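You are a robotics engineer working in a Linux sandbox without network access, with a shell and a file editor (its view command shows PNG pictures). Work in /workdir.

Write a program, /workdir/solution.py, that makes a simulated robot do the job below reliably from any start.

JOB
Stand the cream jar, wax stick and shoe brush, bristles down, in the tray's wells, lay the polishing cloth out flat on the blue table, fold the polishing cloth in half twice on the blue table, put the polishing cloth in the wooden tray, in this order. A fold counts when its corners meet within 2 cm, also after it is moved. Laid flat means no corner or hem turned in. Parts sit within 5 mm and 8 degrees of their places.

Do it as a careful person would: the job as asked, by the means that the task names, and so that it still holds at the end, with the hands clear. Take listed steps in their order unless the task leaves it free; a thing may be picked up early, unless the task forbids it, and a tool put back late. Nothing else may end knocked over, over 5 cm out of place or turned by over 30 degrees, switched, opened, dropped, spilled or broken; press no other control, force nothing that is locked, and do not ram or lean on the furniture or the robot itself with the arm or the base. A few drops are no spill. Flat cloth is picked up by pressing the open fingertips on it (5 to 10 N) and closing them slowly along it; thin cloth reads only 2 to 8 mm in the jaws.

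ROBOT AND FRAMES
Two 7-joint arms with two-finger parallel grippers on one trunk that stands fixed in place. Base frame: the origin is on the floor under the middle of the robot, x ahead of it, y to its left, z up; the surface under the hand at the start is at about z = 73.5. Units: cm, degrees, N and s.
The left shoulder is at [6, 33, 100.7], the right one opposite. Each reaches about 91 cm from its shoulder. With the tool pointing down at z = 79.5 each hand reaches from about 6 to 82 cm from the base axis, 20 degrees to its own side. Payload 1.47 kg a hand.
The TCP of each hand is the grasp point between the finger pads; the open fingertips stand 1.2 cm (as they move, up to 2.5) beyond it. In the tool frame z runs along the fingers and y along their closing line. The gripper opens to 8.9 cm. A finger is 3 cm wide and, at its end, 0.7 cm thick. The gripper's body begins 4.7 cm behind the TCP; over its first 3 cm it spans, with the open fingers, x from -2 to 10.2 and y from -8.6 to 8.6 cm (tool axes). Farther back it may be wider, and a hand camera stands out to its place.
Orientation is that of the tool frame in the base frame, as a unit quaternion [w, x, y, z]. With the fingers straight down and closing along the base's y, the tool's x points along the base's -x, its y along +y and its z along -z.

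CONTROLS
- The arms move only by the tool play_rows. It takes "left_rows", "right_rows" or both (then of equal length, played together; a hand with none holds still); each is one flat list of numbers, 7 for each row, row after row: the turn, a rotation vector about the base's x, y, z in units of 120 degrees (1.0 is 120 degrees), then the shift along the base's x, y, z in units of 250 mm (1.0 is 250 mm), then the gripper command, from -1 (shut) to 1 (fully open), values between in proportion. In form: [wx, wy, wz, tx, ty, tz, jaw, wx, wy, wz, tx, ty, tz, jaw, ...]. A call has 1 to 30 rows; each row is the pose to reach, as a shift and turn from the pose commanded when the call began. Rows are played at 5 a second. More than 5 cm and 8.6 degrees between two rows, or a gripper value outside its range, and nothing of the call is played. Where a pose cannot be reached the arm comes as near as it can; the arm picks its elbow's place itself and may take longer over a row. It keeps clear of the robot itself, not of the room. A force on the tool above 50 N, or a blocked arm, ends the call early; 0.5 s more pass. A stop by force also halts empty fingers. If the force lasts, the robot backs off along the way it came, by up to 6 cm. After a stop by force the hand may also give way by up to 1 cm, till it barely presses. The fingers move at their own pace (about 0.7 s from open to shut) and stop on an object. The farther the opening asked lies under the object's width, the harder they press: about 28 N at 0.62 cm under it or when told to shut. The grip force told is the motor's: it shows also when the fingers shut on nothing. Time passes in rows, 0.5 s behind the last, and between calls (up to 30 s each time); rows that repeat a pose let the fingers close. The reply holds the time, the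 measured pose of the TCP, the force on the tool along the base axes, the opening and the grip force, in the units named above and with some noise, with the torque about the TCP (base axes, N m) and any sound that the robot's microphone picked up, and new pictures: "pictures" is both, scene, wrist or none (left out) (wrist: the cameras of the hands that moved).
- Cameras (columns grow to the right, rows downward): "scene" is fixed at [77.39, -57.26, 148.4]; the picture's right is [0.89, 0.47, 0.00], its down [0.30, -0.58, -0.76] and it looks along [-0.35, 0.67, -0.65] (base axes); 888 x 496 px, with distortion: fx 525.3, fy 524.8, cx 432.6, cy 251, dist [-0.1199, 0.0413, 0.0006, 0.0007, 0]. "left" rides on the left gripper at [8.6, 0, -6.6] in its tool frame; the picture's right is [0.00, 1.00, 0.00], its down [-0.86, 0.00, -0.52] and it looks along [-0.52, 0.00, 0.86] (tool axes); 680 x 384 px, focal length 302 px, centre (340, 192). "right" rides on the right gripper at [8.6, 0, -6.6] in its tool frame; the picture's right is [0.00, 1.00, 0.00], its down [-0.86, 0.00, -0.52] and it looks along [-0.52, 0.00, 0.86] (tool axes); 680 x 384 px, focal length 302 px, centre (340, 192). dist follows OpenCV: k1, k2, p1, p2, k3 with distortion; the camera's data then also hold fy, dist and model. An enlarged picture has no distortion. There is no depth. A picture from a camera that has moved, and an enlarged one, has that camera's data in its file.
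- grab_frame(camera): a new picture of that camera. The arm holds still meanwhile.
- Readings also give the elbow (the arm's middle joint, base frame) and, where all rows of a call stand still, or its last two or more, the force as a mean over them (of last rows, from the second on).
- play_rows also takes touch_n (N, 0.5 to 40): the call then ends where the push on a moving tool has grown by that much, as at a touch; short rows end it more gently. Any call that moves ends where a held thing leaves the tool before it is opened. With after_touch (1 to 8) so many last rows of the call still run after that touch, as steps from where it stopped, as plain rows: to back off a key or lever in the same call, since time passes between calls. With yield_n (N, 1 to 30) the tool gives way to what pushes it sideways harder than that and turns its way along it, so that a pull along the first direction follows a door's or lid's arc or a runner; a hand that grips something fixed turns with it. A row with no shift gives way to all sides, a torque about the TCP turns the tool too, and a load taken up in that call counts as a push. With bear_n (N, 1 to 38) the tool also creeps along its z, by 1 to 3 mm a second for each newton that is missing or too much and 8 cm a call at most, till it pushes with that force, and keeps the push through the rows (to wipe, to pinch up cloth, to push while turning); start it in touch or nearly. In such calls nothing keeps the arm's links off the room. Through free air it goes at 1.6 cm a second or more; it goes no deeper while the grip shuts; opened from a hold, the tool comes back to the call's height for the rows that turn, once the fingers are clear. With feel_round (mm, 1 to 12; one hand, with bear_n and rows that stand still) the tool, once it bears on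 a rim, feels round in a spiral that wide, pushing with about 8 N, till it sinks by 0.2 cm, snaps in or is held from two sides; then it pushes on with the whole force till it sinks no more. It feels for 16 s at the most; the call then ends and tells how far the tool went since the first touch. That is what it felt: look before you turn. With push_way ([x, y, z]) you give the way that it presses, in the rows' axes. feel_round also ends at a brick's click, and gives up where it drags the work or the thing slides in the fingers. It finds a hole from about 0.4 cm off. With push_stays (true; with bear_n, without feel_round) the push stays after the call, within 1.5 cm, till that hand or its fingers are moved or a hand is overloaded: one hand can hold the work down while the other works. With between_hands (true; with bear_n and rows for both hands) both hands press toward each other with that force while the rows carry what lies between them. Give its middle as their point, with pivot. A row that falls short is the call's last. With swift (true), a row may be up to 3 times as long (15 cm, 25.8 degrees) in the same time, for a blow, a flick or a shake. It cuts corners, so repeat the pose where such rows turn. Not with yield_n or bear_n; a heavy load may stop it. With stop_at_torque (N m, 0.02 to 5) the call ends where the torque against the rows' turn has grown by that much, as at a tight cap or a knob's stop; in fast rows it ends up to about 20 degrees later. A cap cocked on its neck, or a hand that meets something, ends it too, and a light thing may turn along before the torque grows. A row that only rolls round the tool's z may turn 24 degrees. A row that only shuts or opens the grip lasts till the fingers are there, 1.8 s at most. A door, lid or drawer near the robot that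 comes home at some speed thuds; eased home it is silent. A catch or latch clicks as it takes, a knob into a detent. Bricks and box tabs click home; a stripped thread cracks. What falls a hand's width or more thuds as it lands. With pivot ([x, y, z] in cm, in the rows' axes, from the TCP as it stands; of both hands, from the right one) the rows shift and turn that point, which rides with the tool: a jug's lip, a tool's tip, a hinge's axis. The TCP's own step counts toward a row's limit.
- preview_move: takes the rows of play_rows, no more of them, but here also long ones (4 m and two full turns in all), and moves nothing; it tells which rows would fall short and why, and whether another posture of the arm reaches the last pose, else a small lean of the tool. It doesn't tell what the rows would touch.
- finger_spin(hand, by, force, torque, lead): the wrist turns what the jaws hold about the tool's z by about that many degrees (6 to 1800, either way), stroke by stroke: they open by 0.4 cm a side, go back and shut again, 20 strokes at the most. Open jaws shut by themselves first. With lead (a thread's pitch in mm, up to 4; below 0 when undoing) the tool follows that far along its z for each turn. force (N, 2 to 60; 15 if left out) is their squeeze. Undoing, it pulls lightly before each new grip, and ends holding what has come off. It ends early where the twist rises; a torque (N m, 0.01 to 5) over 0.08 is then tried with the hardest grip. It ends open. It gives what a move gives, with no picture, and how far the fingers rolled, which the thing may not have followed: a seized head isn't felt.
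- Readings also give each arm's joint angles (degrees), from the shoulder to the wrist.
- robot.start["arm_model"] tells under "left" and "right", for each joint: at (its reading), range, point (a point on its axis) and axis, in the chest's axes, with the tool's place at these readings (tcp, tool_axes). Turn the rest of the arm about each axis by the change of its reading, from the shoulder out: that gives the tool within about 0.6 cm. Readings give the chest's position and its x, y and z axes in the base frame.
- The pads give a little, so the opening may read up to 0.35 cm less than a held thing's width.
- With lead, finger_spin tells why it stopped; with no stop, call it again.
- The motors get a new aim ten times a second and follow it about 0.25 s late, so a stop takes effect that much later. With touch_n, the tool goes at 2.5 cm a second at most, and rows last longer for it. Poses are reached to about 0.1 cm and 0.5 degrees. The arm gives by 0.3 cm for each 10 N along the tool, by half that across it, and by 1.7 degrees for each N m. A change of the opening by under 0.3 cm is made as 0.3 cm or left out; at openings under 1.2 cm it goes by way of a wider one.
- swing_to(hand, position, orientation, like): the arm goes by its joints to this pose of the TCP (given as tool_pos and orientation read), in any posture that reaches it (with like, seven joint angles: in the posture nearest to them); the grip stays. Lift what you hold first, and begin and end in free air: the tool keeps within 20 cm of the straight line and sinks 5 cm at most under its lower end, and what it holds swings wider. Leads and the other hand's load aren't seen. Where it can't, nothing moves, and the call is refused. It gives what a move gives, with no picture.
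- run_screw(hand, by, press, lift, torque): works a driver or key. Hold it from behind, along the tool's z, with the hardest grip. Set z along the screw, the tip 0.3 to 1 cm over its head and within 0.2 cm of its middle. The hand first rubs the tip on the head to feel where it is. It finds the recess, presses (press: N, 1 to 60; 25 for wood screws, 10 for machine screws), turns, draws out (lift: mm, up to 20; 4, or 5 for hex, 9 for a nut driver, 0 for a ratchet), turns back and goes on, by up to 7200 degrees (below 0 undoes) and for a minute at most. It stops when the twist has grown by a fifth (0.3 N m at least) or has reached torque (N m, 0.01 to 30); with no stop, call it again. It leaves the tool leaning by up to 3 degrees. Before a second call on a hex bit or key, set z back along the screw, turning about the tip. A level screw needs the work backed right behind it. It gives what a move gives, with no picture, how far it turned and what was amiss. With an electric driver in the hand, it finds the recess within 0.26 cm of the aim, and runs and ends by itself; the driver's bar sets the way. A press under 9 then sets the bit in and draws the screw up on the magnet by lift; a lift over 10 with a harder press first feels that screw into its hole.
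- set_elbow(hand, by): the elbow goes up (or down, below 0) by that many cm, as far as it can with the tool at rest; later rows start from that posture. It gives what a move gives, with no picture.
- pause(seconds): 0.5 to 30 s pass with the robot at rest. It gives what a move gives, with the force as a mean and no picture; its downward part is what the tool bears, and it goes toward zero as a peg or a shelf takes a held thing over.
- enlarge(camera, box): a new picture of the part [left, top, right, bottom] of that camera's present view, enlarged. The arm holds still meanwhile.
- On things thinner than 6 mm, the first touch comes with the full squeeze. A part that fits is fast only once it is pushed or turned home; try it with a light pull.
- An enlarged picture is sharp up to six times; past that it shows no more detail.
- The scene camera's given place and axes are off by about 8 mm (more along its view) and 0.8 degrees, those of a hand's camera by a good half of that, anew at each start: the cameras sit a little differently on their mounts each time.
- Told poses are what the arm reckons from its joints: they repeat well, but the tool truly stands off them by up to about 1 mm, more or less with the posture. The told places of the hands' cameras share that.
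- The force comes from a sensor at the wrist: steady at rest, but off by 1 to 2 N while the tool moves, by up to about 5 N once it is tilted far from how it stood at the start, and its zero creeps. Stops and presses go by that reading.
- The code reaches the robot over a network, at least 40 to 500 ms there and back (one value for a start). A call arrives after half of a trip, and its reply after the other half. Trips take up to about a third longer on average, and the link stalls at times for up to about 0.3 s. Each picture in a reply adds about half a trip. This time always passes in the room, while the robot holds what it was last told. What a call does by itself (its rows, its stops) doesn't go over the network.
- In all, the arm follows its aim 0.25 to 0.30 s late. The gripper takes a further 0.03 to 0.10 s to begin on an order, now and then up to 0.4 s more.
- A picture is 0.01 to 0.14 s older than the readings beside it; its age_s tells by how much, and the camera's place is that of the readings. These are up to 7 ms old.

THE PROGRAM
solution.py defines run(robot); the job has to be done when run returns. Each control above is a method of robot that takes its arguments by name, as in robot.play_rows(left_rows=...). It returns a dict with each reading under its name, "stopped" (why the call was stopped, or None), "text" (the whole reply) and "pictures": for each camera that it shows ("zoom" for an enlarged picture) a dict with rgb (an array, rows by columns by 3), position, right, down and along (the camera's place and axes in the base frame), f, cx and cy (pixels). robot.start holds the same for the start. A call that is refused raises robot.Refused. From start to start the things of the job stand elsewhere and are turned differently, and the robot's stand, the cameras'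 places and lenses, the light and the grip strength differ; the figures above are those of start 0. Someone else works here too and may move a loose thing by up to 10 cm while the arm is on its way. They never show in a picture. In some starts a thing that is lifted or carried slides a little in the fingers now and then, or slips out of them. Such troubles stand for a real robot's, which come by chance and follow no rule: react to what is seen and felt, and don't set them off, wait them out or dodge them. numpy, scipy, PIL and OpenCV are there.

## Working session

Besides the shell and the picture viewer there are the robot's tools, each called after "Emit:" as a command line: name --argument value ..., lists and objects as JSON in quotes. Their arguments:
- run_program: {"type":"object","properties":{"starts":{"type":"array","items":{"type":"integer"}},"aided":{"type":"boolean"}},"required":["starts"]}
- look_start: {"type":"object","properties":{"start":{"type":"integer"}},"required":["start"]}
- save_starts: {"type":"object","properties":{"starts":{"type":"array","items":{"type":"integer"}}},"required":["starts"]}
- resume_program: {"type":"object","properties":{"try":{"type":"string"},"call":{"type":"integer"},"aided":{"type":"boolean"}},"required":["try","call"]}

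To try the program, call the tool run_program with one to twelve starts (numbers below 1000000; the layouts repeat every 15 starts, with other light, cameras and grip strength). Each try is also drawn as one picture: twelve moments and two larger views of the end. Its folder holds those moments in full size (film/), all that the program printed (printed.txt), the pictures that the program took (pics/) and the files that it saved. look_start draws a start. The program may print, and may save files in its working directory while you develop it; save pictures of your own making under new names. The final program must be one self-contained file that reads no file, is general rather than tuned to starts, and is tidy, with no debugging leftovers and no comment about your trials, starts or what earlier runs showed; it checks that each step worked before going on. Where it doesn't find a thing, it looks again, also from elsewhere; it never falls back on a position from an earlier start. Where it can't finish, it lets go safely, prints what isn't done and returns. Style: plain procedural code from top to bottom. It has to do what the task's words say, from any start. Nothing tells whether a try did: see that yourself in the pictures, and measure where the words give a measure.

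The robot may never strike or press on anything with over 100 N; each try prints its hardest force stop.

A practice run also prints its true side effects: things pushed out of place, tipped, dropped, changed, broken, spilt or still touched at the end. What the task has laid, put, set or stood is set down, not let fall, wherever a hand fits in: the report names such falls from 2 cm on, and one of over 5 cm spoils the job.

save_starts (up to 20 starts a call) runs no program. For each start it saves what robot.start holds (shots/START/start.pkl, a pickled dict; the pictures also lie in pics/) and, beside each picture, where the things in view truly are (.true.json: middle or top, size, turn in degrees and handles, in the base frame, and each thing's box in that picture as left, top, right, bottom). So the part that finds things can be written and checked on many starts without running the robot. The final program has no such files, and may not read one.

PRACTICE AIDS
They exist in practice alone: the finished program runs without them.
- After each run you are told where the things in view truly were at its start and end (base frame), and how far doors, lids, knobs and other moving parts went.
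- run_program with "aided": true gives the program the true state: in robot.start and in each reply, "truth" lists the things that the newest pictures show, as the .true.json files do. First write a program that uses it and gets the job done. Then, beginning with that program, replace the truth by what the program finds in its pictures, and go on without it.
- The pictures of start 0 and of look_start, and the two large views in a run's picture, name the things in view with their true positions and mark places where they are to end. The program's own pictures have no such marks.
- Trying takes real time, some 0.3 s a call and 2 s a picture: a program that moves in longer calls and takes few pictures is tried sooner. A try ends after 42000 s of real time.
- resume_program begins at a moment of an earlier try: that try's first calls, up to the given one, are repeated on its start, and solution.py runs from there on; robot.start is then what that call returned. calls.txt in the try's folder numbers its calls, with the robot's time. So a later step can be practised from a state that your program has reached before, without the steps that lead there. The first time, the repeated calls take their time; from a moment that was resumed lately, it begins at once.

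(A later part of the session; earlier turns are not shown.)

```bash
cd /workdir && cat src/e_spread.py
```

```text
# ---------------------------------------------------------------- handling the cloth

PINCH_WIDTH = 4.0
EMPTY, ONE_LAYER, TWO_LAYERS, WEDGED = 0.1, 0.17, 0.37, 0.9


def lane():
    """The y of the middle of the free table beside the tray."""
    (_, right), (_, left) = S["table"]
    sides = on_tray(rectangle((0, 0), TRAY_SIZE))[:, 1]
    return (right + sides.min()) / 2 if sides.min() - right > left - sides.max() else (left + sides.max()) / 2


def look_at_cloth(middle=None):
    """Pictures from both hands, looking down on the free part of the table."""
    middle = np.array([57.0, lane()] if middle is None else middle)
    views = {hand: reaching(hand, *view_pose(middle + [-5.0, SIDE[hand] * 13.0], 40.0)) for hand in HANDS}
    move({hand: [raised(hand, 12.0), views[hand]] for hand in HANDS}, step=4.8,
         widths=dict.fromkeys(HANDS, FULL_OPEN), settle=2)
    for hand in HANDS:
        unwind(hand)
    pictures = [take_picture(hand) for hand in HANDS]
    note('LOOK', cloth_truth()); S['pictures'] = pictures  #DBG
    return pictures


def see_cloth(middle=None):
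    """The cloth's outline on the table or in the tray, or None."""
    pictures = look_at_cloth(middle)
    S["edge"] = near_edge(pictures)
    line = cloth_outline(pictures)
    if line is None or over_tray(line, 2.0).any():
        pictures = look_at_cloth(S["tray"][:2] + [5.0, -3.0]) if line is None or over_bay(line.mean(0), 4.0) else pictures
        refresh_tray(pictures)
        line = cloth_outline(pictures, 1.0 if line is None or over_bay(line.mean(0)) else 0.2)
    return line
def cloth_truth():  #DBG
    t = tr('polishing cloth')  #DBG
    return (t['own_corners'], t['lies_open'], t['top_z']) if t else None  #DBG
def snap(tag):  #DBG
    S['truth'] = S['robot'].grab_frame(camera='scene').get('truth', []); note('snap', tag, cloth_truth(), *[(tcp(h), opening(h)) for h in HANDS])  #DBG
def dump(tag, **k):  #DBG
    pickle.dump({'S': {k: v for k, v in S.items() if k not in ('robot', 'now', 'pictures')}, **{a: [{x: y for x, y in p.items() if x in ('hand', 'width', 'rgb', 'f', 'centre', 'told_place', 'told_axes')} for p in b] if a == 'pictures' else b for a, b in k.items()}}, open('d%03d_%s.pkl' % (S['calls'], tag), 'wb'))  #DBG


def has_moved(line, picture):
    """Whether this picture shows bare table where the cloth's rim should be."""
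    rim = line + unit(np.roll(line, -5, 0) - np.roll(line, 5, 0))[:, ::-1] * [-0.8, 0.8]
    pixels = project(picture, np.c_[rim, np.full(len(rim), S["z"] + 0.2)])
    bare = sample(colours(picture)["blue"], pixels).sum() / max(sample(picture["clear"], pixels).sum(), 30)
    note('bare', bare)  #DBG
    return bare > 0.2


def pinch_pose(spot, heading, pitch=0.0, width=PINCH_WIDTH):
    """The pose at which the fingertips rest on the table at this spot."""
    lean = pitch * way(heading)
    axes = tool_axes(heading, lean)
    return pose(at_height(spot, 0.0) - tip_length(width) * axes[:, 2] + 1.2 * np.sign(pitch) * axes[:, 0], heading, lean)


def hand_points(hand_pose, width=PINCH_WIDTH):
    return in_base(np.vstack([finger_points(width), body_points(width)]), hand_pose)


def pinch_options(line, corner):
    """For each hand the poses that pinch the cloth near an outline's corner, each with its cost."""
    cell, options = 0.1, {hand: [] for hand in HANDS}
    mask = cv2.fillPoly(np.zeros((200, 200), np.uint8), [np.int32(np.round((line - corner["tip"]) / cell)) + 100], 1)
    depth = cell * ndimage.distance_transform_edt(mask)
    offsets = np.mgrid[-6.4:6.5:0.2, -6.4:6.5:0.2].reshape(2, -1).T
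    offsets = offsets[over_table(corner["tip"] + offsets, -2.5)]
    for heading in angle_of(corner["legs"][0]) + np.arange(0, 360, 15):
        tips = rectangle((0, 0), (1.8, PINCH_WIDTH + 1.2)) @ about(UP, heading)[:2, :2].T
        fitting = offsets[sample(depth, (offsets[:, None] + tips) / cell + 100).min(1) >= 0.6]
        for hand in HANDS if len(fitting) else ():
            offset, own = fitting[np.argmin(length(fitting))], nearest_turn(heading, outward(hand, corner["tip"]))
            for pitch in sorted(range(-25, 26, 5), key=abs):
                hand_pose = pinch_pose(corner["tip"] + offset, own, pitch)
                cost = strain(hand, hand_pose) + abs(pitch) / 8 + length(offset) / 2
                if cost < np.inf and clearance(hand_points(hand_pose), None) > 0.4:
                    options[hand].append((cost, hand_pose))
                    break
    return options


def rub(pushes, widths):
    """Open or shut the fingertips slowly, pressed down so far; a hand that slides keeps one of them at rest."""
    rows = {}
    for hand, push in pushes.items():
        start, slide, (_, y, z) = opening(hand), S["pinched"][hand][1], axes_now(hand).T
        rows[hand] = [[0, 0, 0, *(slide * (w - start) / 2 * y - (tip_length(w) - tip_length(start)) * z - push * UP) / 25,
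                       jaw_command(w)] for w in [widths[0], *widths, widths[-1], widths[-1]]]
    S["width"].update(dict.fromkeys(pushes, widths[-1]))
    play(rows)


def hover_over(hand, grasp):
    return reaching(hand, *shifted(grasp, 7.0 * UP), spare=0.3)


def hover(grasps, line, width):
    """Bring the open hands over these grasps; tells whether the cloth is still where it was seen."""
    travel({hand: hover_over(hand, own) for hand, own in grasps.items()}, dict.fromkeys(grasps, width), height=10.0)
    return not has_moved(line, take_picture(next(iter(grasps))))


def come_down(grasps):
    """Lower the hands to these grasps, each till its fingertips touch."""
    move({hand: [shifted(own, 1.4 * UP)] for hand, own in grasps.items()}, step=0.5, settle=0, touch_n=6.0)
    for hand, own in grasps.items():
        go(hand, shifted(own, -0.5 * UP), step=0.25, settle=0, touch_n=3.0)
    note('touched', *[(tcp(h) - grasps[h][0], force(h)[2]) for h in grasps])  #DBG


def pinch(grasps, push, slides):
    """Press the open fingertips on the cloth, close them and lift a little."""
    S["width"].update(dict.fromkeys(grasps, PINCH_WIDTH))
    come_down(grasps)
    S["pinched"].update({hand: (PINCH_WIDTH, slide) for hand, slide in zip(grasps, slides)})
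    rub(dict.fromkeys(grasps, push), np.linspace(PINCH_WIDTH, 0.0, 8))
    note('closed', *[(opening(h), S['now'][h + '_grip_force'], force(h)[2]) for h in grasps])  #DBG
    move({hand: [shifted(pose_now(hand), 1.5 * UP)] for hand in grasps}, step=0.75, settle=2)
    note('lifted', *[(h, opening(h), S['now'][h + '_grip_force']) for h in grasps])  #DBG


def pinch_rim(grasps, line):
    """Pinch the cloth near its rim, with the inner fingers at rest; gives the hands that then hold it."""
    holding = []
    for attempt in range(3):
        inward = {hand: unit(line.mean(0) - own[0][:2]) for hand, own in grasps.items() if hand not in holding}
        pinch({hand: shifted(grasps[hand], 0.5 * attempt * np.append(own, 0.0)) for hand, own in inward.items()},
              0.42, [np.clip(1.5 * own @ way(grasps[hand][1] + 90), -1, 1) for hand, own in inward.items()])
        holding = [hand for hand in grasps if opening(hand) >= ONE_LAYER]
        if len(holding) == len(grasps):
            break
        release([hand for hand in grasps if hand not in holding])
    return holding


def release(hands):
    """Set the pinched cloth down and rub the pinched ridge flat with the opening fingertips."""
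    for hand in hands:
        touch_down(hand, tcp(hand)[2] - S["z"] - tip_length(0.0) + 0.2, push=2.5, step=0.25)
    rub(dict.fromkeys(hands, 0.12), [0.0, *np.linspace(1.0, min(S["pinched"][hands[0]][0] + 1.0, FULL_OPEN), 8)])
    move({hand: [raised(hand, 8.0)] for hand in hands}, step=2.0, settle=0)


def tip_pose(hand, xy, height, heading, lean=(0.0, 0.0)):
    """The pose with the shut fingertips at this place, leaning outward if need be."""
    tip = at_height(xy, height)
    _, _, lean = reaching(hand, tip - tip_length(0.0) * tool_axes(heading, lean)[:, 2], heading, lean, spare=0.8)
    return pose(tip - tip_length(0.0) * tool_axes(heading, lean)[:, 2], heading, lean)


# ---------------------------------------------------------------- laying the cloth out
# A lay is a list of stations: how far the fingertips are beyond the table's near edge, how far each hand is
# to its own side of where it would be in the lane, and how high.

LAY_BY_ONE = [(12.0, -6.0, 39.0), (4.0, -11.0, 39.0), (6.0, -10.0, 34.0), (23.0, 2.0, 14.0), (37.0, 12.0, 1.5)]
LAY_OVER_EDGE = [(10.0, 0.0, 33.0), (-5.0, 0.0, 33.0), (-5.0, 0.0, 15.0), (6.0, 0.0, 9.0), (24.0, 0.0, 4.0),
                 (32.0, 0.0, 1.2)]
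LAY_TOWARD = [(38.0, 0.0, 33.0), (42.0, 0.0, 31.0), (42.0, 0.0, 27.5), (27.0, 0.0, 18.5), (11.0, 0.0, 3.3),
              (5.5, 0.0, 1.2)]
HALF_OPEN = 470.0


def along_lane(stations, gap, headings):
    """The hands' paths through these stations, side by side at this gap."""
    return {hand: [tip_pose(hand, (S["table"][0][0] + x, lane() + SIDE[hand] * (gap / 2 + aside)), height, heading)
                   for x, aside, height in stations] for hand, heading in headings.items()}


def side_by_side(grasps):
    """The gap between these grasps, and their headings once the hands have turned to stand side by side."""
    if len(grasps) == 1:
        return 0.0, {hand: float(np.clip(own[1], -60, 60)) for hand, own in grasps.items()}
    between = (grasps["left"][0] - grasps["right"][0])[:2]
    return length(between), {hand: own[1] + nearest_turn(90.0 - angle_of(between), 0.0) for hand, own in grasps.items()}


def lifted_off(grasps):
    by = [min(0.0, 60.0 - np.mean([own[0][0] for own in grasps.values()])) / 2, 0.0, 14.0]
    return {hand: reaching(hand, *shifted(own, by)) for hand, own in grasps.items()}


def hang_and_lay(hands, stations):
    """Lift the pinched cloth till it hangs free, draw it taut and lay it out through these stations."""
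    grasps = {hand: pose_now(hand) for hand in hands}
    gap, headings = side_by_side(grasps)
    stopped = (move({hand: [own] for hand, own in lifted_off(grasps).items()}, step=3.0, settle=0)
               or move(along_lane(stations[:1], gap, headings), step=3.0))
    if len(hands) == 2 and not stopped:
        move(along_lane(stations[:1], 34.0, headings), step=0.25, settle=0, touch_n=2.0)
        gap = side_by_side({hand: pose_now(hand) for hand in hands})[0] - 0.5
        note('taut', gap, opening('left'), opening('right'))  #DBG
    if stopped or move(along_lane(stations, gap, headings), step=2.5):
        put_cloth_down(hands)
    else:
        release(hands)


def put_cloth_down(hands):
    """After a carry has failed, lay the cloth down with a hand that still holds it."""
    holding = [hand for hand in hands if opening(hand) > EMPTY]
    note('put down', hands, holding)  #DBG
    if len(hands) == 2 and holding:
        set_jaws({OTHER[holding[0]]: PINCH_WIDTH})
        park(OTHER[holding[0]])
        hang_and_lay(holding[:1], LAY_BY_ONE)
    elif holding:
        release(holding)


def pinch_places(line):
    """The outline's most promising corners, and the ends of the straight edges that run from the best of them."""
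    places = sorted(outline_corners(line), key=lambda corner: -corner["likeness"] + corner["angle"] / 500)[:7]
    for corner, k in product(places[:3], (0, 1)):
        index = (corner["index"] + (1 - 2 * k) * int(corner["runs"][k] / 0.2 - 10)) % len(line)
        if corner["runs"][k] > 15 and min(length(line[index] - place["tip"]) for place in places) > 3:
            places.append({"tip": line[index], "legs": [corner["legs"][k]] * 2, "runs": [0.0, 0.0],
                           "angle": 180.0, "likeness": 0.0})
    for place in places:
        place["trust"] = 0.3 if any(length(place["tip"] - spot) < 8 for spot in S["doubtful"]) else 1.0
        place["odds"] = place["trust"] * place["likeness"]
        place["worth"] = 5 * place["odds"] + place["trust"] * np.clip((150 - place["angle"]) / 40, 0, 1.5)
        place["options"] = pinch_options(line, place)
    return places


def runs_to(corner, place):
    """Whether the outline runs straight from this corner to this place."""
    between = place["tip"] - corner["tip"]
    return any(leg @ unit(between) > 0.93 and run > 0.8 * length(between) - 1
               for leg, run in zip(corner["legs"], corner["runs"]))


def pinch_choices(line, crosswise):
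    """Ways to pinch and lay the cloth, by how much they promise to open it.

    A pair of places that lies along the lane, so that the cloth gets turned, is worth so much more.
    """
    places = pinch_places(line)
    choices = [(place["worth"] - cost - 7, {hand: own}, LAY_BY_ONE) for place, hand in product(places, HANDS)
               for cost, own in sorted(place["options"][hand], key=lambda option: option[0])[:1]]
    for a, b in product(places, places):
        between = a["tip"] - b["tip"]
        span, turn = length(between), nearest_turn(90.0 - angle_of(between), 0.0)
        if span < 13 or abs(turn) > 110 or max(a["trust"], b["trust"]) < 1:
            continue
        side = 27.3 < span < 31.5 and max(a["angle"], b["angle"]) < 135 and (runs_to(a, b) or runs_to(b, a))
        beyond = cross(line.mean(0) - b["tip"], between) > 0
        stations = LAY_TOWARD if beyond and (side or area(line) > HALF_OPEN) else LAY_OVER_EDGE
        worth = (a["worth"] + b["worth"] + 6 * (a["odds"] * runs_to(a, b) + b["odds"] * runs_to(b, a)) * min(1.0, span / 27)
                 + 7 * side + (0.5 + 3 * side) * (not beyond) - max(0.0, span - 31) - abs(turn) / 90
                 + crosswise * abs(between[0]) / span)
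        options = [sorted(((cost + (0.3 + 4 * side) * abs(way(own[1] + turn)[1]) + max(0.0, abs(own[1] + turn) - 100) / 5, own)
                           for cost, own in place["options"][hand]), key=lambda option: option[0])[:8]
                   for hand, place in zip(HANDS, (a, b))]
        pairs = sorted(((worth - left_cost - right_cost, {"left": left, "right": right}, stations)
                        for (left_cost, left), (right_cost, right) in product(*options)), key=lambda pair: -pair[0])
        apart = (pair for pair in pairs if cdist(*map(hand_points, pair[1].values())).min() > 2.5)
        choices += islice(apart, 2)
    note('choices', *[(round(float(c[0]), 1), [(o[0][:2].round(), round(o[1])) for o in c[1].values()], c[2][0][0]) for c in sorted(choices, key=lambda choice: -choice[0])[:1]])  #DBG
    return [choice[1:] for choice in sorted(choices, key=lambda choice: -choice[0])]


def can_lay(grasps, stations):
    """Whether the arms can reach these grasps and lay the cloth from them, with the idle one out of the way."""
    lifted, laying = lifted_off(grasps), along_lane(stations, *side_by_side(grasps))
    paths = {hand: [*approach(hand, hover_over(hand, own), 10.0), own, lifted[hand], *laying[hand]]
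             for hand, own in grasps.items()}
    park(*[hand for hand in HANDS if hand not in grasps])
    return reachable({hand: [kept_clear(own, PINCH_WIDTH) for own in poses] for hand, poses in paths.items()})


def lay_anew(line, crosswise):
    """Pinch the cloth where it promises most and lay it out; tells whether it was turned meanwhile."""
    choice = next((own for own in pinch_choices(line, crosswise)[:15] if can_lay(*own)), None)
    if choice is None:
        return False
    grasps, stations = choice
    dump('spread', pictures=S['pictures'], line=line, grasps=grasps, truth=cloth_truth())  #DBG
    if not hover(grasps, line, PINCH_WIDTH):
        return False
    holding = pinch_rim(grasps, line)
    note('LAY', stations[0], holding)  #DBG
    if len(holding) == 1:
        park(OTHER[holding[0]])
    if holding:
        hang_and_lay(holding, stations if len(holding) == 2 else LAY_BY_ONE)
    S["doubtful"] = [tcp(hand)[:2] for hand in holding or grasps]
    return len(holding) < 2 or abs(unit(grasps["left"][0] - grasps["right"][0])[0]) > 0.7


def wipe_corner(line, corner):
    """Hold the cloth down with one open hand and stroke this corner outward with the other."""
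    out, width = unit(corner - line.mean(0)), 2.0
    for hand, turn in product(sorted(HANDS, key=lambda own: -SIDE[own] * out[1]), (0.0, 180.0)):
        heading = nearest_turn(angle_of(out) + 90.0, SIDE[hand] * 60.0, 180.0) - SIDE[hand] * turn
        presses = {hand: pinch_pose(corner - 4.0 * out, heading, width=width),
                   OTHER[hand]: pinch_pose(corner - 19.0 * out, -SIDE[hand] * 60.0, width=width)}
        stroke = shifted(presses[hand], np.append(9.0 * out, 0.0))
        if clearance(hand_points(stroke), None) > 0.3 and reachable(
                {own: [*approach(own, hover_over(own, press), 10.0), press, stroke if own == hand else press]
                 for own, press in presses.items()}):
            break
    else:
        return
    if hover(presses, line, width):
        come_down(presses)
        set_jaws({OTHER[hand]: width}, wait=8, bear_n=24.0, push_stays=True)
        start = shifted(pose_now(hand), -0.45 * UP)
        go(hand, start, shifted(start, np.append(9.0 * out, 0.0)), step=0.3, touch_n=20.0)
        note('wiped', force(hand), force(OTHER[hand])); snap('w')  #DBG
        move({own: [raised(own, 8.0)] for own in HANDS}, step=1.0, widths=dict.fromkeys(HANDS, PINCH_WIDTH))
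        S["doubtful"] = [corner]


def spread_cloth():
    """Hang and lay the cloth till it lies flat; gives its outline, or None."""
    S["doubtful"], unturned, nearly, wipes = [], 0, 0, 0
    for attempt in range(30):
        line = see_cloth(None if attempt else (66.0, lane()))
        if line is None:
            continue
        stuck = stuck_corner(line) if wipes < 3 else None
        if stuck is not None:
            dump('wipe', pictures=S['pictures'], line=line, truth=cloth_truth())  #DBG
            wipe_corner(line, stuck)
            wipes += 1
        elif is_flat(line, 0.15 * max(0, nearly + wipes - 2)):
            dump('flat', pictures=S['pictures'], line=line, truth=cloth_truth())  #DBG
            return line
        else:
            nearly += is_flat(line, 1.0)
            turned = lay_anew(line, 3.0 * unturned)
            unturned = 0 if turned or area(line) < HALF_OPEN else unturned + 1
    return None
```

```bash
cd /workdir && cat src/f_fold.py src/y_main.py; cat x_head.py build.py ed.py
```

```text
# ---------------------------------------------------------------- folding and stowing
# Both hands carry a crease or an end of the cloth, and lay it down with that part leading.
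# Stations: how far the fingertips are short of the goal, how high, and their tilt.

FIRST_FOLD = [(19.0, 17.0, 0.0), (17.0, 13.0, 8.0), (11.0, 8.0, 20.0), (3.0, 2.5, 32.0), (0.0, 1.2, 32.0)]
LIFT_END = [(0.5, 5.0, 0.0), (2.0, 12.5, 0.0), (-3.0, 12.5, 0.0)]
SECOND_FOLD = [(12.0, 12.5, 0.0), (8.0, 10.7, 12.0), (4.0, 7.3, 22.0), (1.1, 3.6, 22.0), (0.0, 1.4, 22.0)]
LIFT_SQUARE = [(-2.0, 6.0, 0.0), (-7.0, 13.0, 0.0), (-9.0, 21.0, 0.0)]
INTO_BAY = [(14.0, 21.0, 0.0), (14.0, 15.0, 0.0), (13.0, 12.5, 4.0), (8.0, 8.0, 11.0), (2.5, 3.6, 18.0),
            (0.0, 2.2, 18.0)]
HANDS_APART, SLIDE_WIDTH, EDGE_WIDTH, EDGE_TILT, OVERHANG, INSIDE_EDGE = 11.4, 8.0, 4.5, 19.0, 2.0, 1.0


def midlines(corners):
    middles = (corners + np.roll(corners, 1, 0)) / 2
    return sorted([middles[[0, 2]], middles[[1, 3]]], key=lambda ends: length(ends[0] - ends[1]))


def near_and_far(line, forward=0.0):
    """The middles of the folded cloth's two ends that follow each other most nearly in this direction."""
    short, long = midlines(box_of(line))
    axes = [long] if length(long[0] - long[1]) > 0.75 * CLOTH_SIZE else [short, long]
    return max((ends[::k] for ends in axes for k in (1, -1)), key=lambda ends: unit(ends[1] - ends[0]) @ way(forward))


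def is_folded(line, times):
    """Whether this is the outline of the cloth folded in half so many times, edge on edge."""
    if line is None or not times:
        return line is not None and is_flat(line, 0.6)
    short, long = (length(a - b) for a, b in midlines(box_of(line)))
    note('folded?', times, short, long, area(line), dists())  #DBG
    if times == 1:
        return 13.8 < short < 15.9 and 28.5 < long < 30.9 and area(line) > 395
    return 12.5 < short and long < 16.6 and area(line) > 165
def dists():  #DBG
    c = np.array(cloth_truth()[0]) if cloth_truth() else np.zeros((4, 3))  #DBG
    return 'DIST', [round(float(length(c[i] - c[j])), 1) for i, j in ((0, 1), (1, 2), (2, 3), (3, 0), (0, 2), (1, 3))]  #DBG


def laying_paths(stations, goal, forward, gap, headings, lean=(0.0, 0.0)):
    """The hands' paths when they lay what they hold at the goal, the left hand lying across from the right one."""
    across = way(forward + 90.0) * np.sign(way(forward)[0])
    return {hand: [tip_pose(hand, goal - back * way(forward) + SIDE[hand] * gap / 2 * across, height,
                            headings[hand], lean - tilt * way(forward)) for back, height, tilt in stations]
            for hand in HANDS}


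def facing(turn=0.0):
    """Headings at which the hands stand closest together, with their cameras outward."""
    return {hand: turn + SIDE[hand] * 90.0 for hand in HANDS}


def carry_cloth(paths, step):
    """Take the held cloth along these paths; tells whether both hands still hold it."""
    if move(paths, step=step, settle=2) or min(map(opening, HANDS)) < EMPTY:
        put_cloth_down(HANDS)
        return False
    snap('carried'); note(dists())  #DBG
    return True


def draw_off(forward):
    """Open the tilted fingers, draw them out from under the cloth and bring the hands up and apart."""
    set_jaws(dict.fromkeys(HANDS, 2.5), wait=1)
    paths = {hand: [reaching(hand, *shifted(pose_now(hand), np.append(3.5 * way(forward), 1.0)), spare=0.3)]
             for hand in HANDS}
    move(paths, step=0.8, settle=0)
    for hand in HANDS:
        apart = np.append(5.0 * unit(tcp(hand) - tcp(OTHER[hand]))[:2], 0.0)
        clear = reaching(hand, *shifted(paths[hand][0], np.append(way(forward), 5.0)))
        paths[hand] = [clear, reaching(hand, clear[0] + apart + 4.0 * UP, clear[1])]
    move(paths, step=2.0, settle=0)


def first_fold(line):
    """Pinch the flat cloth at both ends of a midline, lift it till the halves hang together and lay them down."""
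    forward, goal = 65.0, np.array([S["edge"] + 22.0, lane() + 6.0])
    corners = line[cdist(square_of(line), line).argmin(1)]
    creases = [(nearest_turn(forward + 90.0 - angle_of(a - b), 0.0), (a + b) / 2, length(a - b) - 4.0)
               for ends in midlines(corners) for a, b in (ends, ends[::-1])]
    for turn, middle, gap in sorted(creases, key=lambda crease: abs(crease[0])):
        heading = forward - 90.0
        spots = {hand: middle + SIDE[hand] * gap / 2 * way(forward + 90.0 - turn) for hand in HANDS}
        grasps = {hand: pinch_pose(spot, heading - turn) for hand, spot in spots.items()}
        laying = laying_paths(FIRST_FOLD, goal, forward, gap, dict.fromkeys(HANDS, heading))
        paths = {hand: [tip_pose(hand, spot, height, heading - turn) for height in (7.0, 17.0)] + laying[hand]
                 for hand, spot in spots.items()}
        if reachable({hand: [*approach(hand, hover_over(hand, own), 10.0), own, *paths[hand]]
                      for hand, own in grasps.items()}):
            break
    else:
        return
    if not hover(grasps, line, PINCH_WIDTH):
        return
    pinch(grasps, 0.45, (0.0, 0.0))
    if not all(ONE_LAYER <= opening(hand) < WEDGED for hand in HANDS):
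        release(HANDS)
    elif carry_cloth({hand: own[:3] for hand, own in paths.items()}, 2.0) \
            and carry_cloth({hand: own[3:] for hand, own in paths.items()}, 1.5):
        draw_off(forward)


def edge_place():
    """Where the cloth's near end has to jut over the table's edge: as far between the arms as the tray allows."""
    return np.array([S["edge"] - OVERHANG, np.clip(-3.0, lane() - 10.0, lane() + 10.0)])


def edge_lean():
    """How the hands lean along the table's edge, so that neither wrist comes too near its shoulder."""
    y = edge_place()[1]
    return np.array([0.0, 2.0 * (y - np.clip(y, -3.0, 3.0))])


def lies_at_edge(line):
    near, far = near_and_far(line)
    note('at edge?', near, far, angle_of(far - near), S["edge"], lane())  #DBG
    return (np.abs(near - edge_place()) < [0.55, 1.5]).all() and abs(angle_of(far - near)) < 3.5


def slide_to_edge(line, forward=0.0):
    """Press the fingertips on the middle of the folded cloth, and turn and slide it to the table's near edge."""
    near, far = near_and_far(line, forward)
    middle, goal, turn = (near + far) / 2, edge_place() + [length(far - near) / 2, 0.0], -angle_of(far - near)
    press = pinch_pose(middle, outward("right", middle) - turn / 2, width=SLIDE_WIDTH)
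    park("left")
    if not hover({"right": press}, line, SLIDE_WIDTH):
        return False
    come_down({"right": press})
    height, roomy = tcp("right")[2] - S["z"] - 0.2, [middle[0], np.clip(middle[1], lane() - 7.0, lane() + 7.0)]
    go("right", *[pose(at_height(spot, height), press[1] + share * turn)
                  for spot, share in ((middle, 0.0), (roomy, 0.1), (roomy, 0.9), (goal, 1.0))], step=0.5, settle=2)
    note('slid', force("right"))  #DBG
    go("right", raised("right", 8.0), step=1.0, settle=0)
    return True


def edge_pose(hand, tip, tilt, width):
    """The pose with the inner fingertip resting on this point and, by the tilt, the outer one lower down."""
    axes = about((0, 1, 0), -tilt) @ tool_axes(SIDE[hand] * 90.0, edge_lean())
    offset = axes @ [0.0, SIDE[hand] * width / 2, tip_length(width)] - 1.2 * abs(axes[2, 0]) * UP
    return pose(tip - offset, *heading_and_lean(axes, SIDE[hand] * 90.0))


def roll_jaws(tips, stages):
    """Take the jaws through these stages of tilt and opening, with the inner fingertips at rest."""
    steps = np.vstack([np.linspace(a, b, 6)[1:] for a, b in zip(stages, stages[1:])] + [stages[-1]] * 2)
    S["width"].update(dict.fromkeys(HANDS, stages[-1][1]))
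    play({hand: rows_to(hand, [edge_pose(hand, tip, *step) for step in steps], steps[:, 1]) for hand, tip in tips.items()})


def take_at_edge(line, least, most):
    """Pin the cloth inside the table's edge and roll its jutting end up into the jaws.

    Tells whether both jaws then read as they should with all layers in them; else it lets go.
    """
    near, _ = near_and_far(line)
    tips = {hand: at_height((S["edge"] + INSIDE_EDGE, near[1] + SIDE[hand] * HANDS_APART / 2), 0.0) for hand in HANDS}
    if not hover({hand: edge_pose(hand, tips[hand] - 2.0 * UP, 0.0, EDGE_WIDTH) for hand in HANDS}, line, EDGE_WIDTH):
        return False
    grasps = {hand: edge_pose(hand, tips[hand], EDGE_TILT, EDGE_WIDTH) for hand in HANDS}
    come_down(grasps)
    note('arms', *[(S['now'][h + '_joint angles'], S['now'][h + '_elbow']) for h in HANDS])  #DBG
    tips = {hand: at_height(tips[hand], tcp(hand)[2] - grasps[hand][0][2]) for hand in HANDS}
    if max(tip[2] for tip in tips.values()) < S["z"] + 1.4:
        roll_jaws(tips, [(EDGE_TILT, EDGE_WIDTH), (EDGE_TILT, tips["left"][0] - near[0] - 0.6),
                         (0.0, INSIDE_EDGE + 0.3), (0.0, 0.0)])
        note('closed', *[(opening(h), force(h)) for h in grasps])  #DBG
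        move({hand: [shifted(pose_now(hand), 1.5 * UP)] for hand in HANDS}, step=0.5, settle=2)
        note('lifted', *[(opening(h), force(h)) for h in grasps])  #DBG
        if all(least <= opening(hand) < most for hand in HANDS):
            return True
        roll_jaws(tips, [(0.0, 0.0), (0.0, 0.0), (0.0, EDGE_WIDTH)])
    move({hand: [pose(at_height(tcp(hand), 9.0), SIDE[hand] * 90.0)] for hand in HANDS}, step=1.0, settle=0)
    return False


def end_paths(stations, goal, forward=0.0):
    """The paths of the hands that hold an end of the folded cloth."""
    return laying_paths(stations, goal, forward, HANDS_APART, facing(nearest_turn(forward, 0.0, 180.0)), edge_lean())


def far_end():
    """The middle of the held strip's far end, as it lies on the table; or None."""
    pictures = [take_picture(hand) for hand in HANDS]
    line = cloth_outline(pictures, 0.3)
    dump('far', pictures=pictures, line=line, truth=cloth_truth())  #DBG
    if line is None or not 12.0 < line[:, 0].max() - tcp("left")[0] < 20.0:
        return None
    short = line[:, 0].max() - line[:, 0]
    y = np.percentile(line[(short > 2.0) & (short < 6.0), 1], [25, 75]).mean()
    end = line[(short < 3.0) & (np.abs(line[:, 1] - y) < 6.0), 0]
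    note('far end', np.median(end), y, cloth_truth())  #DBG
    return np.array([np.median(end), y]) if len(end) else None


def second_fold(line):
    """Lift the strip's near end, see where its far end then lies and lay the one on the other."""
    near, far = near_and_far(line)
    held = np.array([S["edge"] + INSIDE_EDGE, near[1]])
    if not (take_at_edge(line, ONE_LAYER, TWO_LAYERS) and carry_cloth(end_paths(LIFT_END, held), 1.5)):
        return
    end = far_end()
    end = held + [19.0, 0.0] if end is None else end
    lying = angle_of(end - held)
    goal, forward = end - (held[0] - near[0] - 0.6) * way(lying), lying + angle_of(far - near)
    if carry_cloth(end_paths(SECOND_FOLD, goal, forward), 1.2):
        set_jaws(dict.fromkeys(HANDS, 2.5), wait=1)
        for station, gap, step in (((-4.0, 1.1, 0.0), 0.0, 0.6), ((-4.0, 7.0, 0.0), 0.0, 2.0), ((0.0, 12.0, 0.0), 10.0, 3.0)):
            move(laying_paths([station], goal, forward, HANDS_APART + gap, facing(forward)), step=step, settle=0)


def into_bay(stations):
    return end_paths(stations, on_tray(BAY_MIDDLE + [-4.8, 0.0])[:2], S["tray"][2] + 180.0)


def stow(line):
    """Take the folded cloth by its open end, see where the tray is and lay the cloth in its bay."""
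    held = np.array([S["edge"] + INSIDE_EDGE, near_and_far(line)[0][1]])
    if not (take_at_edge(line, 0.3, 0.75) and carry_cloth(end_paths(LIFT_SQUARE, held), 2.0)
            and carry_cloth(into_bay(INTO_BAY[:1]), 2.0)):
        return
    pictures = [take_picture(hand) for hand in HANDS]
    dump('hang', pictures=pictures)  #DBG
    for picture in pictures:
        picture["clear"] &= ~ndimage.binary_dilation(colours(picture)["cloth"], iterations=6)
    refresh_tray(pictures)
    if carry_cloth(into_bay(INTO_BAY), 1.5):
        set_jaws(dict.fromkeys(HANDS, 2.5), wait=1)
        move(into_bay([(-0.5, 1.9, 0.0)]), step=0.6, widths=dict.fromkeys(HANDS, EDGE_WIDTH))
        move(into_bay([(-0.5, 8.0, 0.0)]), step=1.0, settle=0)


# ---------------------------------------------------------------- the job

def begin(robot):
    S.update(robot=robot, now=robot.start, z=73.5, width=dict.fromkeys(HANDS, FULL_OPEN), frames={}, stood=[],
             table=None, misses=[], pinched={}, posture={}, doubtful=[],
             mount=dict.fromkeys(HANDS, np.zeros(6)), cast=dict.fromkeys(HANDS, np.zeros(2)))


def is_stowed(line):
    return is_folded(line, 2) and over_bay(line, 0.3).mean() > 0.95


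def fold_and_stow(line):
    """Fold the flat cloth twice and put it in the tray; gives how many of these three steps hold."""
    for done, step in enumerate((first_fold, second_fold, stow)):
        forward = 180.0 if step is stow else 0.0
        for _ in range(7 if done else 3):
            if done and (forward or not lies_at_edge(line)):
                forward = 0.0 if slide_to_edge(line, forward) else forward
            else:
                step(line)
            line = see_cloth()
            dump('see', pictures=S['pictures'], line=line, truth=cloth_truth())  #DBG
            if not is_folded(line, done) or is_stowed(line):
                break
        if not (is_stowed(line) if step is stow else is_folded(line, done + 1)):
            return done
    return 3


def run(robot):
    begin(robot)
    if not survey():
        print("Not done: the blue table or the tray was not found.")
        return
    for name in THINGS:
        if not stand_in_well(name):
            print("Not done:", name)
    pickle.dump({k: v for k, v in S.items() if k not in ('robot', 'now', 'pictures')}, open('state.pkl', 'wb'))  #DBG
    for _ in range(2):
        line = spread_cloth()
        done = -1 if line is None else fold_and_stow(line)
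        print('done', done, S['now']['t'])  #DBG
        if done in (-1, 3):
            break
    park(*HANDS)
def resume(robot, run):
    begin(robot)
    S.update(pickle.load(open('/workdir/runs/%s/state.pkl' % run, 'rb')))
    S['now'] = robot.pause(seconds=0.5); S['calls'] = 0; S['pinched'] = {}; S['doubtful'] = []
    S['width'] = {h: (opening(h) if opening(h) > 1 else 0.0) for h in HANDS}
import sys,glob,re
parts=sorted(glob.glob('src/[a-y]_*.py'))
mode=sys.argv[1] if len(sys.argv)>1 else 'dbg'
txt=''.join(open(p).read() for p in parts)
open('sol_lib.py','w').write(txt)
if mode=='final':
    txt=''.join(l for l in txt.splitlines(True) if not l.rstrip().endswith('#DBG'))
    txt=re.sub(r'\n{4,}','\n\n\n',txt)
elif mode!='dbg': txt+='\n\n'+open(mode).read()
open('solution.py','w').write(txt)
compile(txt,'solution.py','exec')
def sub(path, old, new, count=1):
    path='src/'+path
    t=open(path).read(); assert t.count(old)>=1, (path, old); open(path,'w').write(t.replace(old,new,count))
```

```bash
cd /workdir && cat src/c_items.py
```

```text
# ---------------------------------------------------------------- getting to know the place

def look_down():
    """Pictures of the whole table from above, one from each hand."""
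    move({hand: [raised(hand, 18.0), view_pose((62.0, SIDE[hand] * 20.0), 42.0)] for hand in HANDS},
         step=4.8, widths=dict.fromkeys(HANDS, FULL_OPEN), settle=2)
    for hand in HANDS:
        S["posture"].setdefault(hand, list(S["now"][hand + "_joint angles"]))
        unwind(hand)
    return [take_picture(hand) for hand in HANDS]


def free_spot(pictures, near, radius):
    """The spot closest to this one with so much bare blue table all round it, or None."""
    grid = map_points(*S["table"], 0.5, 0.0)
    blue = np.any([sample(colours(picture)["blue"], project(picture, grid)) > 0.5 for picture in pictures], 0)
    room = 0.5 * ndimage.distance_transform_edt(np.pad(ndimage.median_filter(blue, 3), 1))[1:-1, 1:-1]
    spots = grid[room >= radius][:, :2]
    return spots[np.argmin(length(spots - near))] if len(spots) else None


def feel_table(spot):
    """Measure the table's height by touching it."""
    travel({"right": pose(at_height(spot, 6.0), 0.0)})
    if touch_down("right", 8.0):
        S["now"] = S["robot"].pause(seconds=0.5)
        S["z"] = tcp("right")[2] - tip_length(FULL_OPEN) - 0.03 * max(force("right")[2], 0.0)
    note('table z', S["z"], force("right"))  #DBG


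def survey():
    """Find the table and the tray, and see how the cameras sit on the hands."""
    move({hand: [raised(hand, 30.0), pose(at_height((46.0, SIDE[hand] * 25.0), 33.0), 0.0)] for hand in HANDS},
         step=4.8, settle=0)
    pictures = look_down()
    S["cast"] = {picture["hand"]: measure_cast(picture) for picture in pictures}
    S["table"] = measure_table(pictures)
    if S["table"] is None:
        return False
    spot = free_spot(pictures, (45.0, -20.0), 7.0)
    if spot is not None:
        feel_table(spot)
    S["tray"] = search_tray(pictures)
    for hand, views in (("left", [((2, -2), 18.5, -90, 10), ((1, -2), 11.0, 0, 15)]),
                        ("right", [((2, -10), 20.0, 90, 31), ((-2, -7), 11.5, 40, 20)])):
        park(OTHER[hand])
        for offset, height, heading, pitch in views:
            travel({hand: reaching(hand, at_height(S["tray"][:2] + offset, height), heading, pitch * way(heading))})
            pictures.append(take_picture(hand))
    S["tray"], quality = fit_tray(pictures, S["tray"], calibrate=True, reaches=(12, 8, 5, 3, 2, 2))
    S["table"] = measure_table(pictures[:2])
    note('survey', S["tray"], quality, S["mount"], S["table"].ravel(), S["cast"])  #DBG
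    return quality > 0.3


def refresh_tray(pictures):
    """Check that the tray is where it was, else find it anew; tells whether it is seen."""
    tray, quality = fit_tray(pictures, S["tray"])
    note('tray', tray, quality)  #DBG
    if quality < 0.45:
        tray, quality = fit_tray(pictures, search_tray(pictures), reaches=(10, 6, 4, 2.5, 2))
        note('tray anew', tray, quality)  #DBG
    if quality >= 0.45:
        S["tray"] = tray
    return quality >= 0.45


# ---------------------------------------------------------------- room among the things

def gap_to(name, frame, points):
    """The distance of each point from a thing; below zero inside it."""
    thing = THINGS[name]
    local = np.abs((points - middle_of(name, frame)) @ frame[1])
    if name == "shoe brush":
        beyond = local - np.array([thing["span"], thing["width"], thing["height"]]) / 2
    else:
        beyond = np.c_[length(local[:, :2]) - thing["width"] / 2, local[:, 2] - thing["height"] / 2]
    return length(np.maximum(beyond, 0)) + np.minimum(beyond.max(1), 0)


def clearance(points, name):
    """The least room that these points have from the tray, the other things and the surroundings."""
    gaps = [gap_to(other, frame, points) for other, frame in S["frames"].items() if other != name]
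    floor = points[:, 2] - S["z"] - TRAY_HEIGHT * (over_tray(points, 0.4) & ~over_bay(points, -0.5))
    return min(np.min(gap) for gap in [*gaps, floor + 0.6, -np.max(intrusions(points), 0)])


def in_cloth(points, pictures):
    """Which points lie before the cloth in all pictures that show them, and so may lie in it."""
    inside, seen = points[:, 2] < S["z"] + 9.0, False
    for picture in pictures:
        pixels = project(picture, points)
        shown = sample(picture["clear"], pixels) > 0.5
        inside = inside & (~shown | (sample(colours(picture)["cloth"], pixels) > 0.3))
        seen = seen | shown
    return inside & seen


# ---------------------------------------------------------------- standing the things in the wells
# A hold is a thing's frame in the axes of the tool that grips it.

def well_frame(name):
    return on_tray(WELLS[name], TRAY_FLOOR), about(UP, S["tray"][2] + 90.0)


def hold_of(frame, hand_pose):
    axes = tool_axes(*hand_pose[1:])
    return (frame[0] - hand_pose[0]) @ axes, axes.T @ frame[1]


def frame_of(hold, hand_pose):
    return in_base(hold[0], hand_pose), tool_axes(*hand_pose[1:]) @ hold[1]


def pose_for(hand, hold, frame, turn=0.0):
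    """The hand's pose that brings what it holds to this frame, turned about the vertical."""
    axes = about(UP, turn) @ frame[1] @ hold[1].T
    return pose(frame[0] - axes @ hold[0], *heading_and_lean(axes, outward(hand, frame[0])))


def squared(name, hold):
    """The hold once the closing fingers have turned and centred the thing between them."""
    axes = hold[1]
    up = unit(axes[:, 2] * [1, 0, 1])
    long = np.cross([0, 1, 0], up)
    long = long * np.sign(long @ axes[:, 0]) if name == "shoe brush" else long
    axes = np.c_[long, np.cross(up, long), up]
    grip = placed(UP * THINGS[name]["grip"], hold) * [1, 0, 1]
    return grip - up * THINGS[name]["grip"], axes


def grasp_pose(name, frame, heading, pitch, roll):
    """The pose at which the fingertips grip the thing, high enough to stay above the tray's rim."""
    lean = pitch * way(heading) + roll * way(heading + 90)
    axes, grip = tool_axes(heading, lean), placed(UP * THINGS[name]["grip"], frame)
    lowest = 2.25 if frame[1][2, 2] > 0.7 else 0.3
    depth = (grip[2] - S["z"] - lowest - 1.5 * abs(axes[2, 0])) / -axes[2, 2]
    return pose(grip + (depth - tip_length(THINGS[name]["width"])) * axes[:, 2], heading, lean)


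def strain(hand, hand_pose):
    """A cost for poses near the end of the arm's reach or of the wrist's roll."""
    spare = min(spare_reach(hand, hand_pose), spare_reach(hand, shifted(hand_pose, 5 * UP)))
    if spare < 0.4:
        return np.inf
    return max(0.0, 2.5 - spare) + max(0.0, abs(hand_pose[1] - outward(hand, hand_pose[0])) - 100) / 25


def best_turn(hand, name, hold, goal):
    """The turn of the thing at its goal that suits the hand best, with its cost."""
    width = THINGS[name]["width"] + 1.4
    points = np.vstack([finger_points(width), body_points(width)])
    options = []
    for turn in range(0, 360, 180 if name == "shoe brush" else 30):
        hand_pose = pose_for(hand, hold, goal, turn)
        room = clearance(in_base(points, hand_pose), name)
        options.append((strain(hand, hand_pose) + (np.inf if room < 0.3 else 6 * max(0.0, 0.8 - room))
                        + 0.5 * abs(way(hand_pose[1] - S["tray"][2])[0]), turn))
    return min(options)


def plan_grasp(name, frame, pictures):
    """The best hand, grasp and opening for the thing, and a spot to set it down first if need be; or None."""
    upright, best, placing = frame[1][2, 2] > 0.7, (np.inf, None), {}
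    along = angle_of(frame[1][:, 0 if upright else 2])
    spot = free_spot(pictures, S["tray"][:2] + [0.0, -20.0], 7.0)
    for hand in HANDS:
        for heading in along + np.arange(0, 360, 15 if upright and name != "shoe brush" else 180):
            heading = nearest_turn(heading, outward(hand, frame[0]))
            for pitch, roll in product(range(-30, 31, 10) if upright else (-55, -45, 45, 55), range(-20, 21, 4)):
                hand_pose = grasp_pose(name, frame, heading, pitch, roll)
                cost = strain(hand, hand_pose) + (pitch / 18) ** 2 + abs(roll) / 2
                if cost >= best[0]:
                    continue
                if (hand, pitch) not in placing:
                    hold = squared(name, hold_of(frame, hand_pose))
                    placing[hand, pitch] = best_turn(hand, name, hold, well_frame(name))[0] if upright else np.inf
                direct = abs(roll) <= 4 and placing[hand, pitch] < 8
                cost += placing[hand, pitch] if direct else np.inf if spot is None else 8
                for extra in (2.4, 1.4):
                    width = THINGS[name]["width"] + extra
                    fingers, body = (np.vstack([in_base(points, shifted(hand_pose, lift * UP)) for lift in lifts])
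                                     for points, lifts in ((finger_points(width), (0, 2)), (body_points(width), (0,))))
                    room = min(clearance(fingers, name), clearance(body, name) - 0.3)
                    pushed = np.max(intrusions(body + 8 * UP))
                    total = (cost + 2.4 - extra + (np.inf if room < 0.2 else 4 * max(0.0, 0.8 - room))
                             + 0.5 * max(pushed, 0.0)
                             + 30 * in_cloth(fingers, pictures).mean() + 10 * in_cloth(body, pictures).mean())
                    if total < best[0]:
                        best = (total, (hand, (heading, pitch, roll), width, None if direct else spot))
    note('plan', name, best)  #DBG
    return best[1]


def look_closely(hand, name, frame):
    """The thing's frame as the hand's camera now sees it, or None; also the picture."""
    picture = take_picture(hand)
    seen, quality = fit_standing(name, [picture], frame)
    note('close', name, seen[0], angle_of(seen[1][:, 0]), quality, tr(name, 'centre'), tr(name, 'yaw'))  #DBG
    if quality < 0.38:
        S["misses"].append(frame[0])
        seen = search_thing(name, [picture], least=0.6)
    return seen, picture


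def pick_up(name, frame, pictures):
    """Grip the thing; gives the hand, its hold and where to set it down first, or None."""
    thing = THINGS[name]
    for _ in range(3):
        plan = plan_grasp(name, frame, pictures)
        if plan is None:
            return None
        hand, (heading, pitch, roll), width, spot = plan
        park(OTHER[hand])
        planned = frame
        for height in (thing["height"] + 4.0, thing["height"] - 1.0):
            if name == "shoe brush":
                heading = nearest_turn(angle_of(frame[1][:, 0]), heading, 180.0)
            hover = shifted(grasp_pose(name, frame, heading, pitch, roll), height * UP)
            if height > thing["height"]:
                travel({hand: reaching(hand, *hover, spare=0.3)}, {hand: width})
            else:
                go(hand, hover, step=2.0, settle=2)
            frame, picture = look_closely(hand, name, frame)
            if frame is None:
                return None
            if length(frame[0] - planned[0]) > 1.5:
                pictures = [*pictures, picture]
                break
        else:
            break
    else:
        return None
    if name == "shoe brush":
        heading = nearest_turn(angle_of(frame[1][:, 0]), heading, 180.0)
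    grasp = grasp_pose(name, frame, heading, pitch, roll)
    if go(hand, shifted(grasp, (thing["height"] - 1.5) * UP), grasp, step=0.5, touch_n=6.0) \
            and tcp(hand)[2] > grasp[0][2] + 0.5:
        return None
    set_jaws({hand: thing["width"] - 1.0}, rows=5, wait=3)
    note('gripped', opening(hand), S["now"][hand + "_grip_force"], force(hand))  #DBG
    if not holds(hand, name):
        set_jaws({hand: width})
        return None
    gripped = frame if abs(roll) > 4 else frame_of(squared(name, hold_of(frame, pose_now(hand))), pose_now(hand))
    seen, quality = fit_thing(name, [take_picture(hand)], gripped, np.append(way(heading), 0.0), slack=0.4)
    note('hold', seen[0] - gripped[0], quality, middle_of(name, seen), tr(name, 'centre'), tr(name, 'tilt'))  #DBG
    return hand, hold_of(seen if quality > 0.45 else gripped, pose_now(hand)), spot


def holds(hand, name):
    return -0.5 < opening(hand) - THINGS[name]["width"] < 0.35


def see_hold(hand, name, hold):
    """How the thing sits in the fingers now; also the picture, with the thing masked out."""
    picture = take_picture(hand)
    axes, frame = axes_now(hand), frame_of(hold, pose_now(hand))
    same = fit_thing(name, [picture], frame, axes.T[0], slack=0.15)
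    seen, quality = fit_thing(name, [picture], frame, axes.T[[0, 2]], axes.T[1], slack=0.6)
    picture["clear"] &= ~hull_mask(picture, placed(np.vstack(THINGS[name]["parts"]), frame), 10)
    note('see_hold', 'same', same[0][0] - frame[0], same[1], 'free', seen[0] - frame[0], np.degrees(np.arcsin(seen[1][:, 2] @ axes[:, 0] - frame[1][:, 2] @ axes[:, 0])), quality, 'TRUE', np.array(tr(name, 'centre') or [0, 0, 0]) - middle_of(name, frame), tr(name, 'tilt'))  #DBG
    return hold, picture


def carry(hand, name, hold, target, pictures):
    """Lift the thing over what is in its way and bring the hand to the target; tells whether it came along."""
    start = pose_now(hand)
    foot, end = frame_of(hold, start)[0], frame_of(hold, target)[0]
    ring = circle((0, 0), THINGS[name]["span"] / 2 + 2.5, 12)
    track = (np.linspace(foot[:2], end[:2], 20)[:, None] + ring).reshape(-1, 2)
    for height in np.arange(TRAY_HEIGHT + 1.2, 11.0):
        points = np.c_[track, np.full(len(track), S["z"] + height - 0.8)]
        if clearance(points, name) > 0.3 and not in_cloth(points, pictures).any():
            break
    note('carry at', height)  #DBG
    lifted = reaching(hand, start[0] + (S["z"] + height - foot[2]) * UP, *start[1:], spare=0.3)
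    over = reaching(hand, target[0] + max(0.0, S["z"] + height - end[2]) * UP, *target[1:], spare=0.3)
    return not (go(hand, lifted, step=1.5, settle=0) or not holds(hand, name)
                or go(hand, over, target, step=2.5, settle=2) or not holds(hand, name))


def lower_into(hand, target, depth):
    """Lower the thing from this depth over the target, feeling round for the well; tells whether it is in."""
    for offset in [np.zeros(2), *circle((0, 0), 0.2, 6), *circle((0, 0), 0.4, 8)]:
        aim = shifted(target, np.append(offset, 0.0))
        go(hand, shifted(aim, depth * UP), step=1.0)
        go(hand, shifted(aim, -0.3 * UP), step=0.25, touch_n=3.0)
        note('lower', offset, tcp(hand)[2] - target[0][2], force(hand), S["now"][hand + "_torque"], opening(hand))  #DBG
        if tcp(hand)[2] - target[0][2] < 1.0:
            return True
        go(hand, shifted(pose_now(hand), 0.5 * UP), step=1.0, settle=0)
    return False


def put_in_well(hand, name, hold, pictures):
    """Carry the held thing to its well and stand it there."""
    rim = TRAY_HEIGHT - TRAY_FLOOR
    for _ in range(3):
        cost, turn = best_turn(hand, name, hold, well_frame(name))
        target = pose_for(hand, hold, well_frame(name), turn)
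        if not carry(hand, name, hold, shifted(target, (rim + 1.5) * UP), pictures):
            return
        hold, picture = see_hold(hand, name, hold)
        refresh_tray([picture])
        aim = pose_for(hand, hold, well_frame(name), turn)
        if length(aim[0] - target[0]) < 1.5 and lower_into(hand, aim, rim + 0.5):
            return


def put_on_table(hand, name, hold, spot, pictures):
    """Stand the held thing on this spot, from where it can be taken with a better grasp."""
    goal = (at_height(spot, 0.0), np.eye(3))
    target = pose_for(hand, hold, goal, best_turn(hand, name, hold, goal)[1])
    if carry(hand, name, hold, shifted(target, 2.0 * UP), pictures):
        touch_down(hand, 2.6)


def let_go(hand, width):
    set_jaws({hand: width}, rows=3)
    go(hand, raised(hand, 13.0), step=1.5)


def stands_in_well(name, pictures):
    frame, quality = fit_standing(name, pictures, well_frame(name), [0.4], hidden=2.0)
    note('in well', name, frame[0] - well_frame(name)[0], quality, tr(name, 'centre'), tr(name, 'tilt'))  #DBG
    return quality > 0.3 and length(frame[0] - well_frame(name)[0]) < 0.5


def stand_in_well(name):
    """Find the thing, carry it to its well and check that it stands there."""
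    for _ in range(5):
        pictures = look_down()
        refresh_tray(pictures)
        for other in THINGS:
            frame = well_frame(other) if other in S["stood"] else search_thing(other, pictures)
            S["frames"].pop(other, None)
            S["frames"].update({} if frame is None else {other: frame})
        if name not in S["frames"]:
            continue
        picked = pick_up(name, S["frames"][name], pictures)
        if picked is None:
            continue
        hand, hold, spot = picked
        if spot is None:
            put_in_well(hand, name, hold, pictures)
        else:
            put_on_table(hand, name, hold, spot, pictures)
        let_go(hand, THINGS[name]["width"] + 1.4)
        if spot is None and stands_in_well(name, [take_picture(hand)]):
            S["stood"].append(name)
            return True
    return False
```

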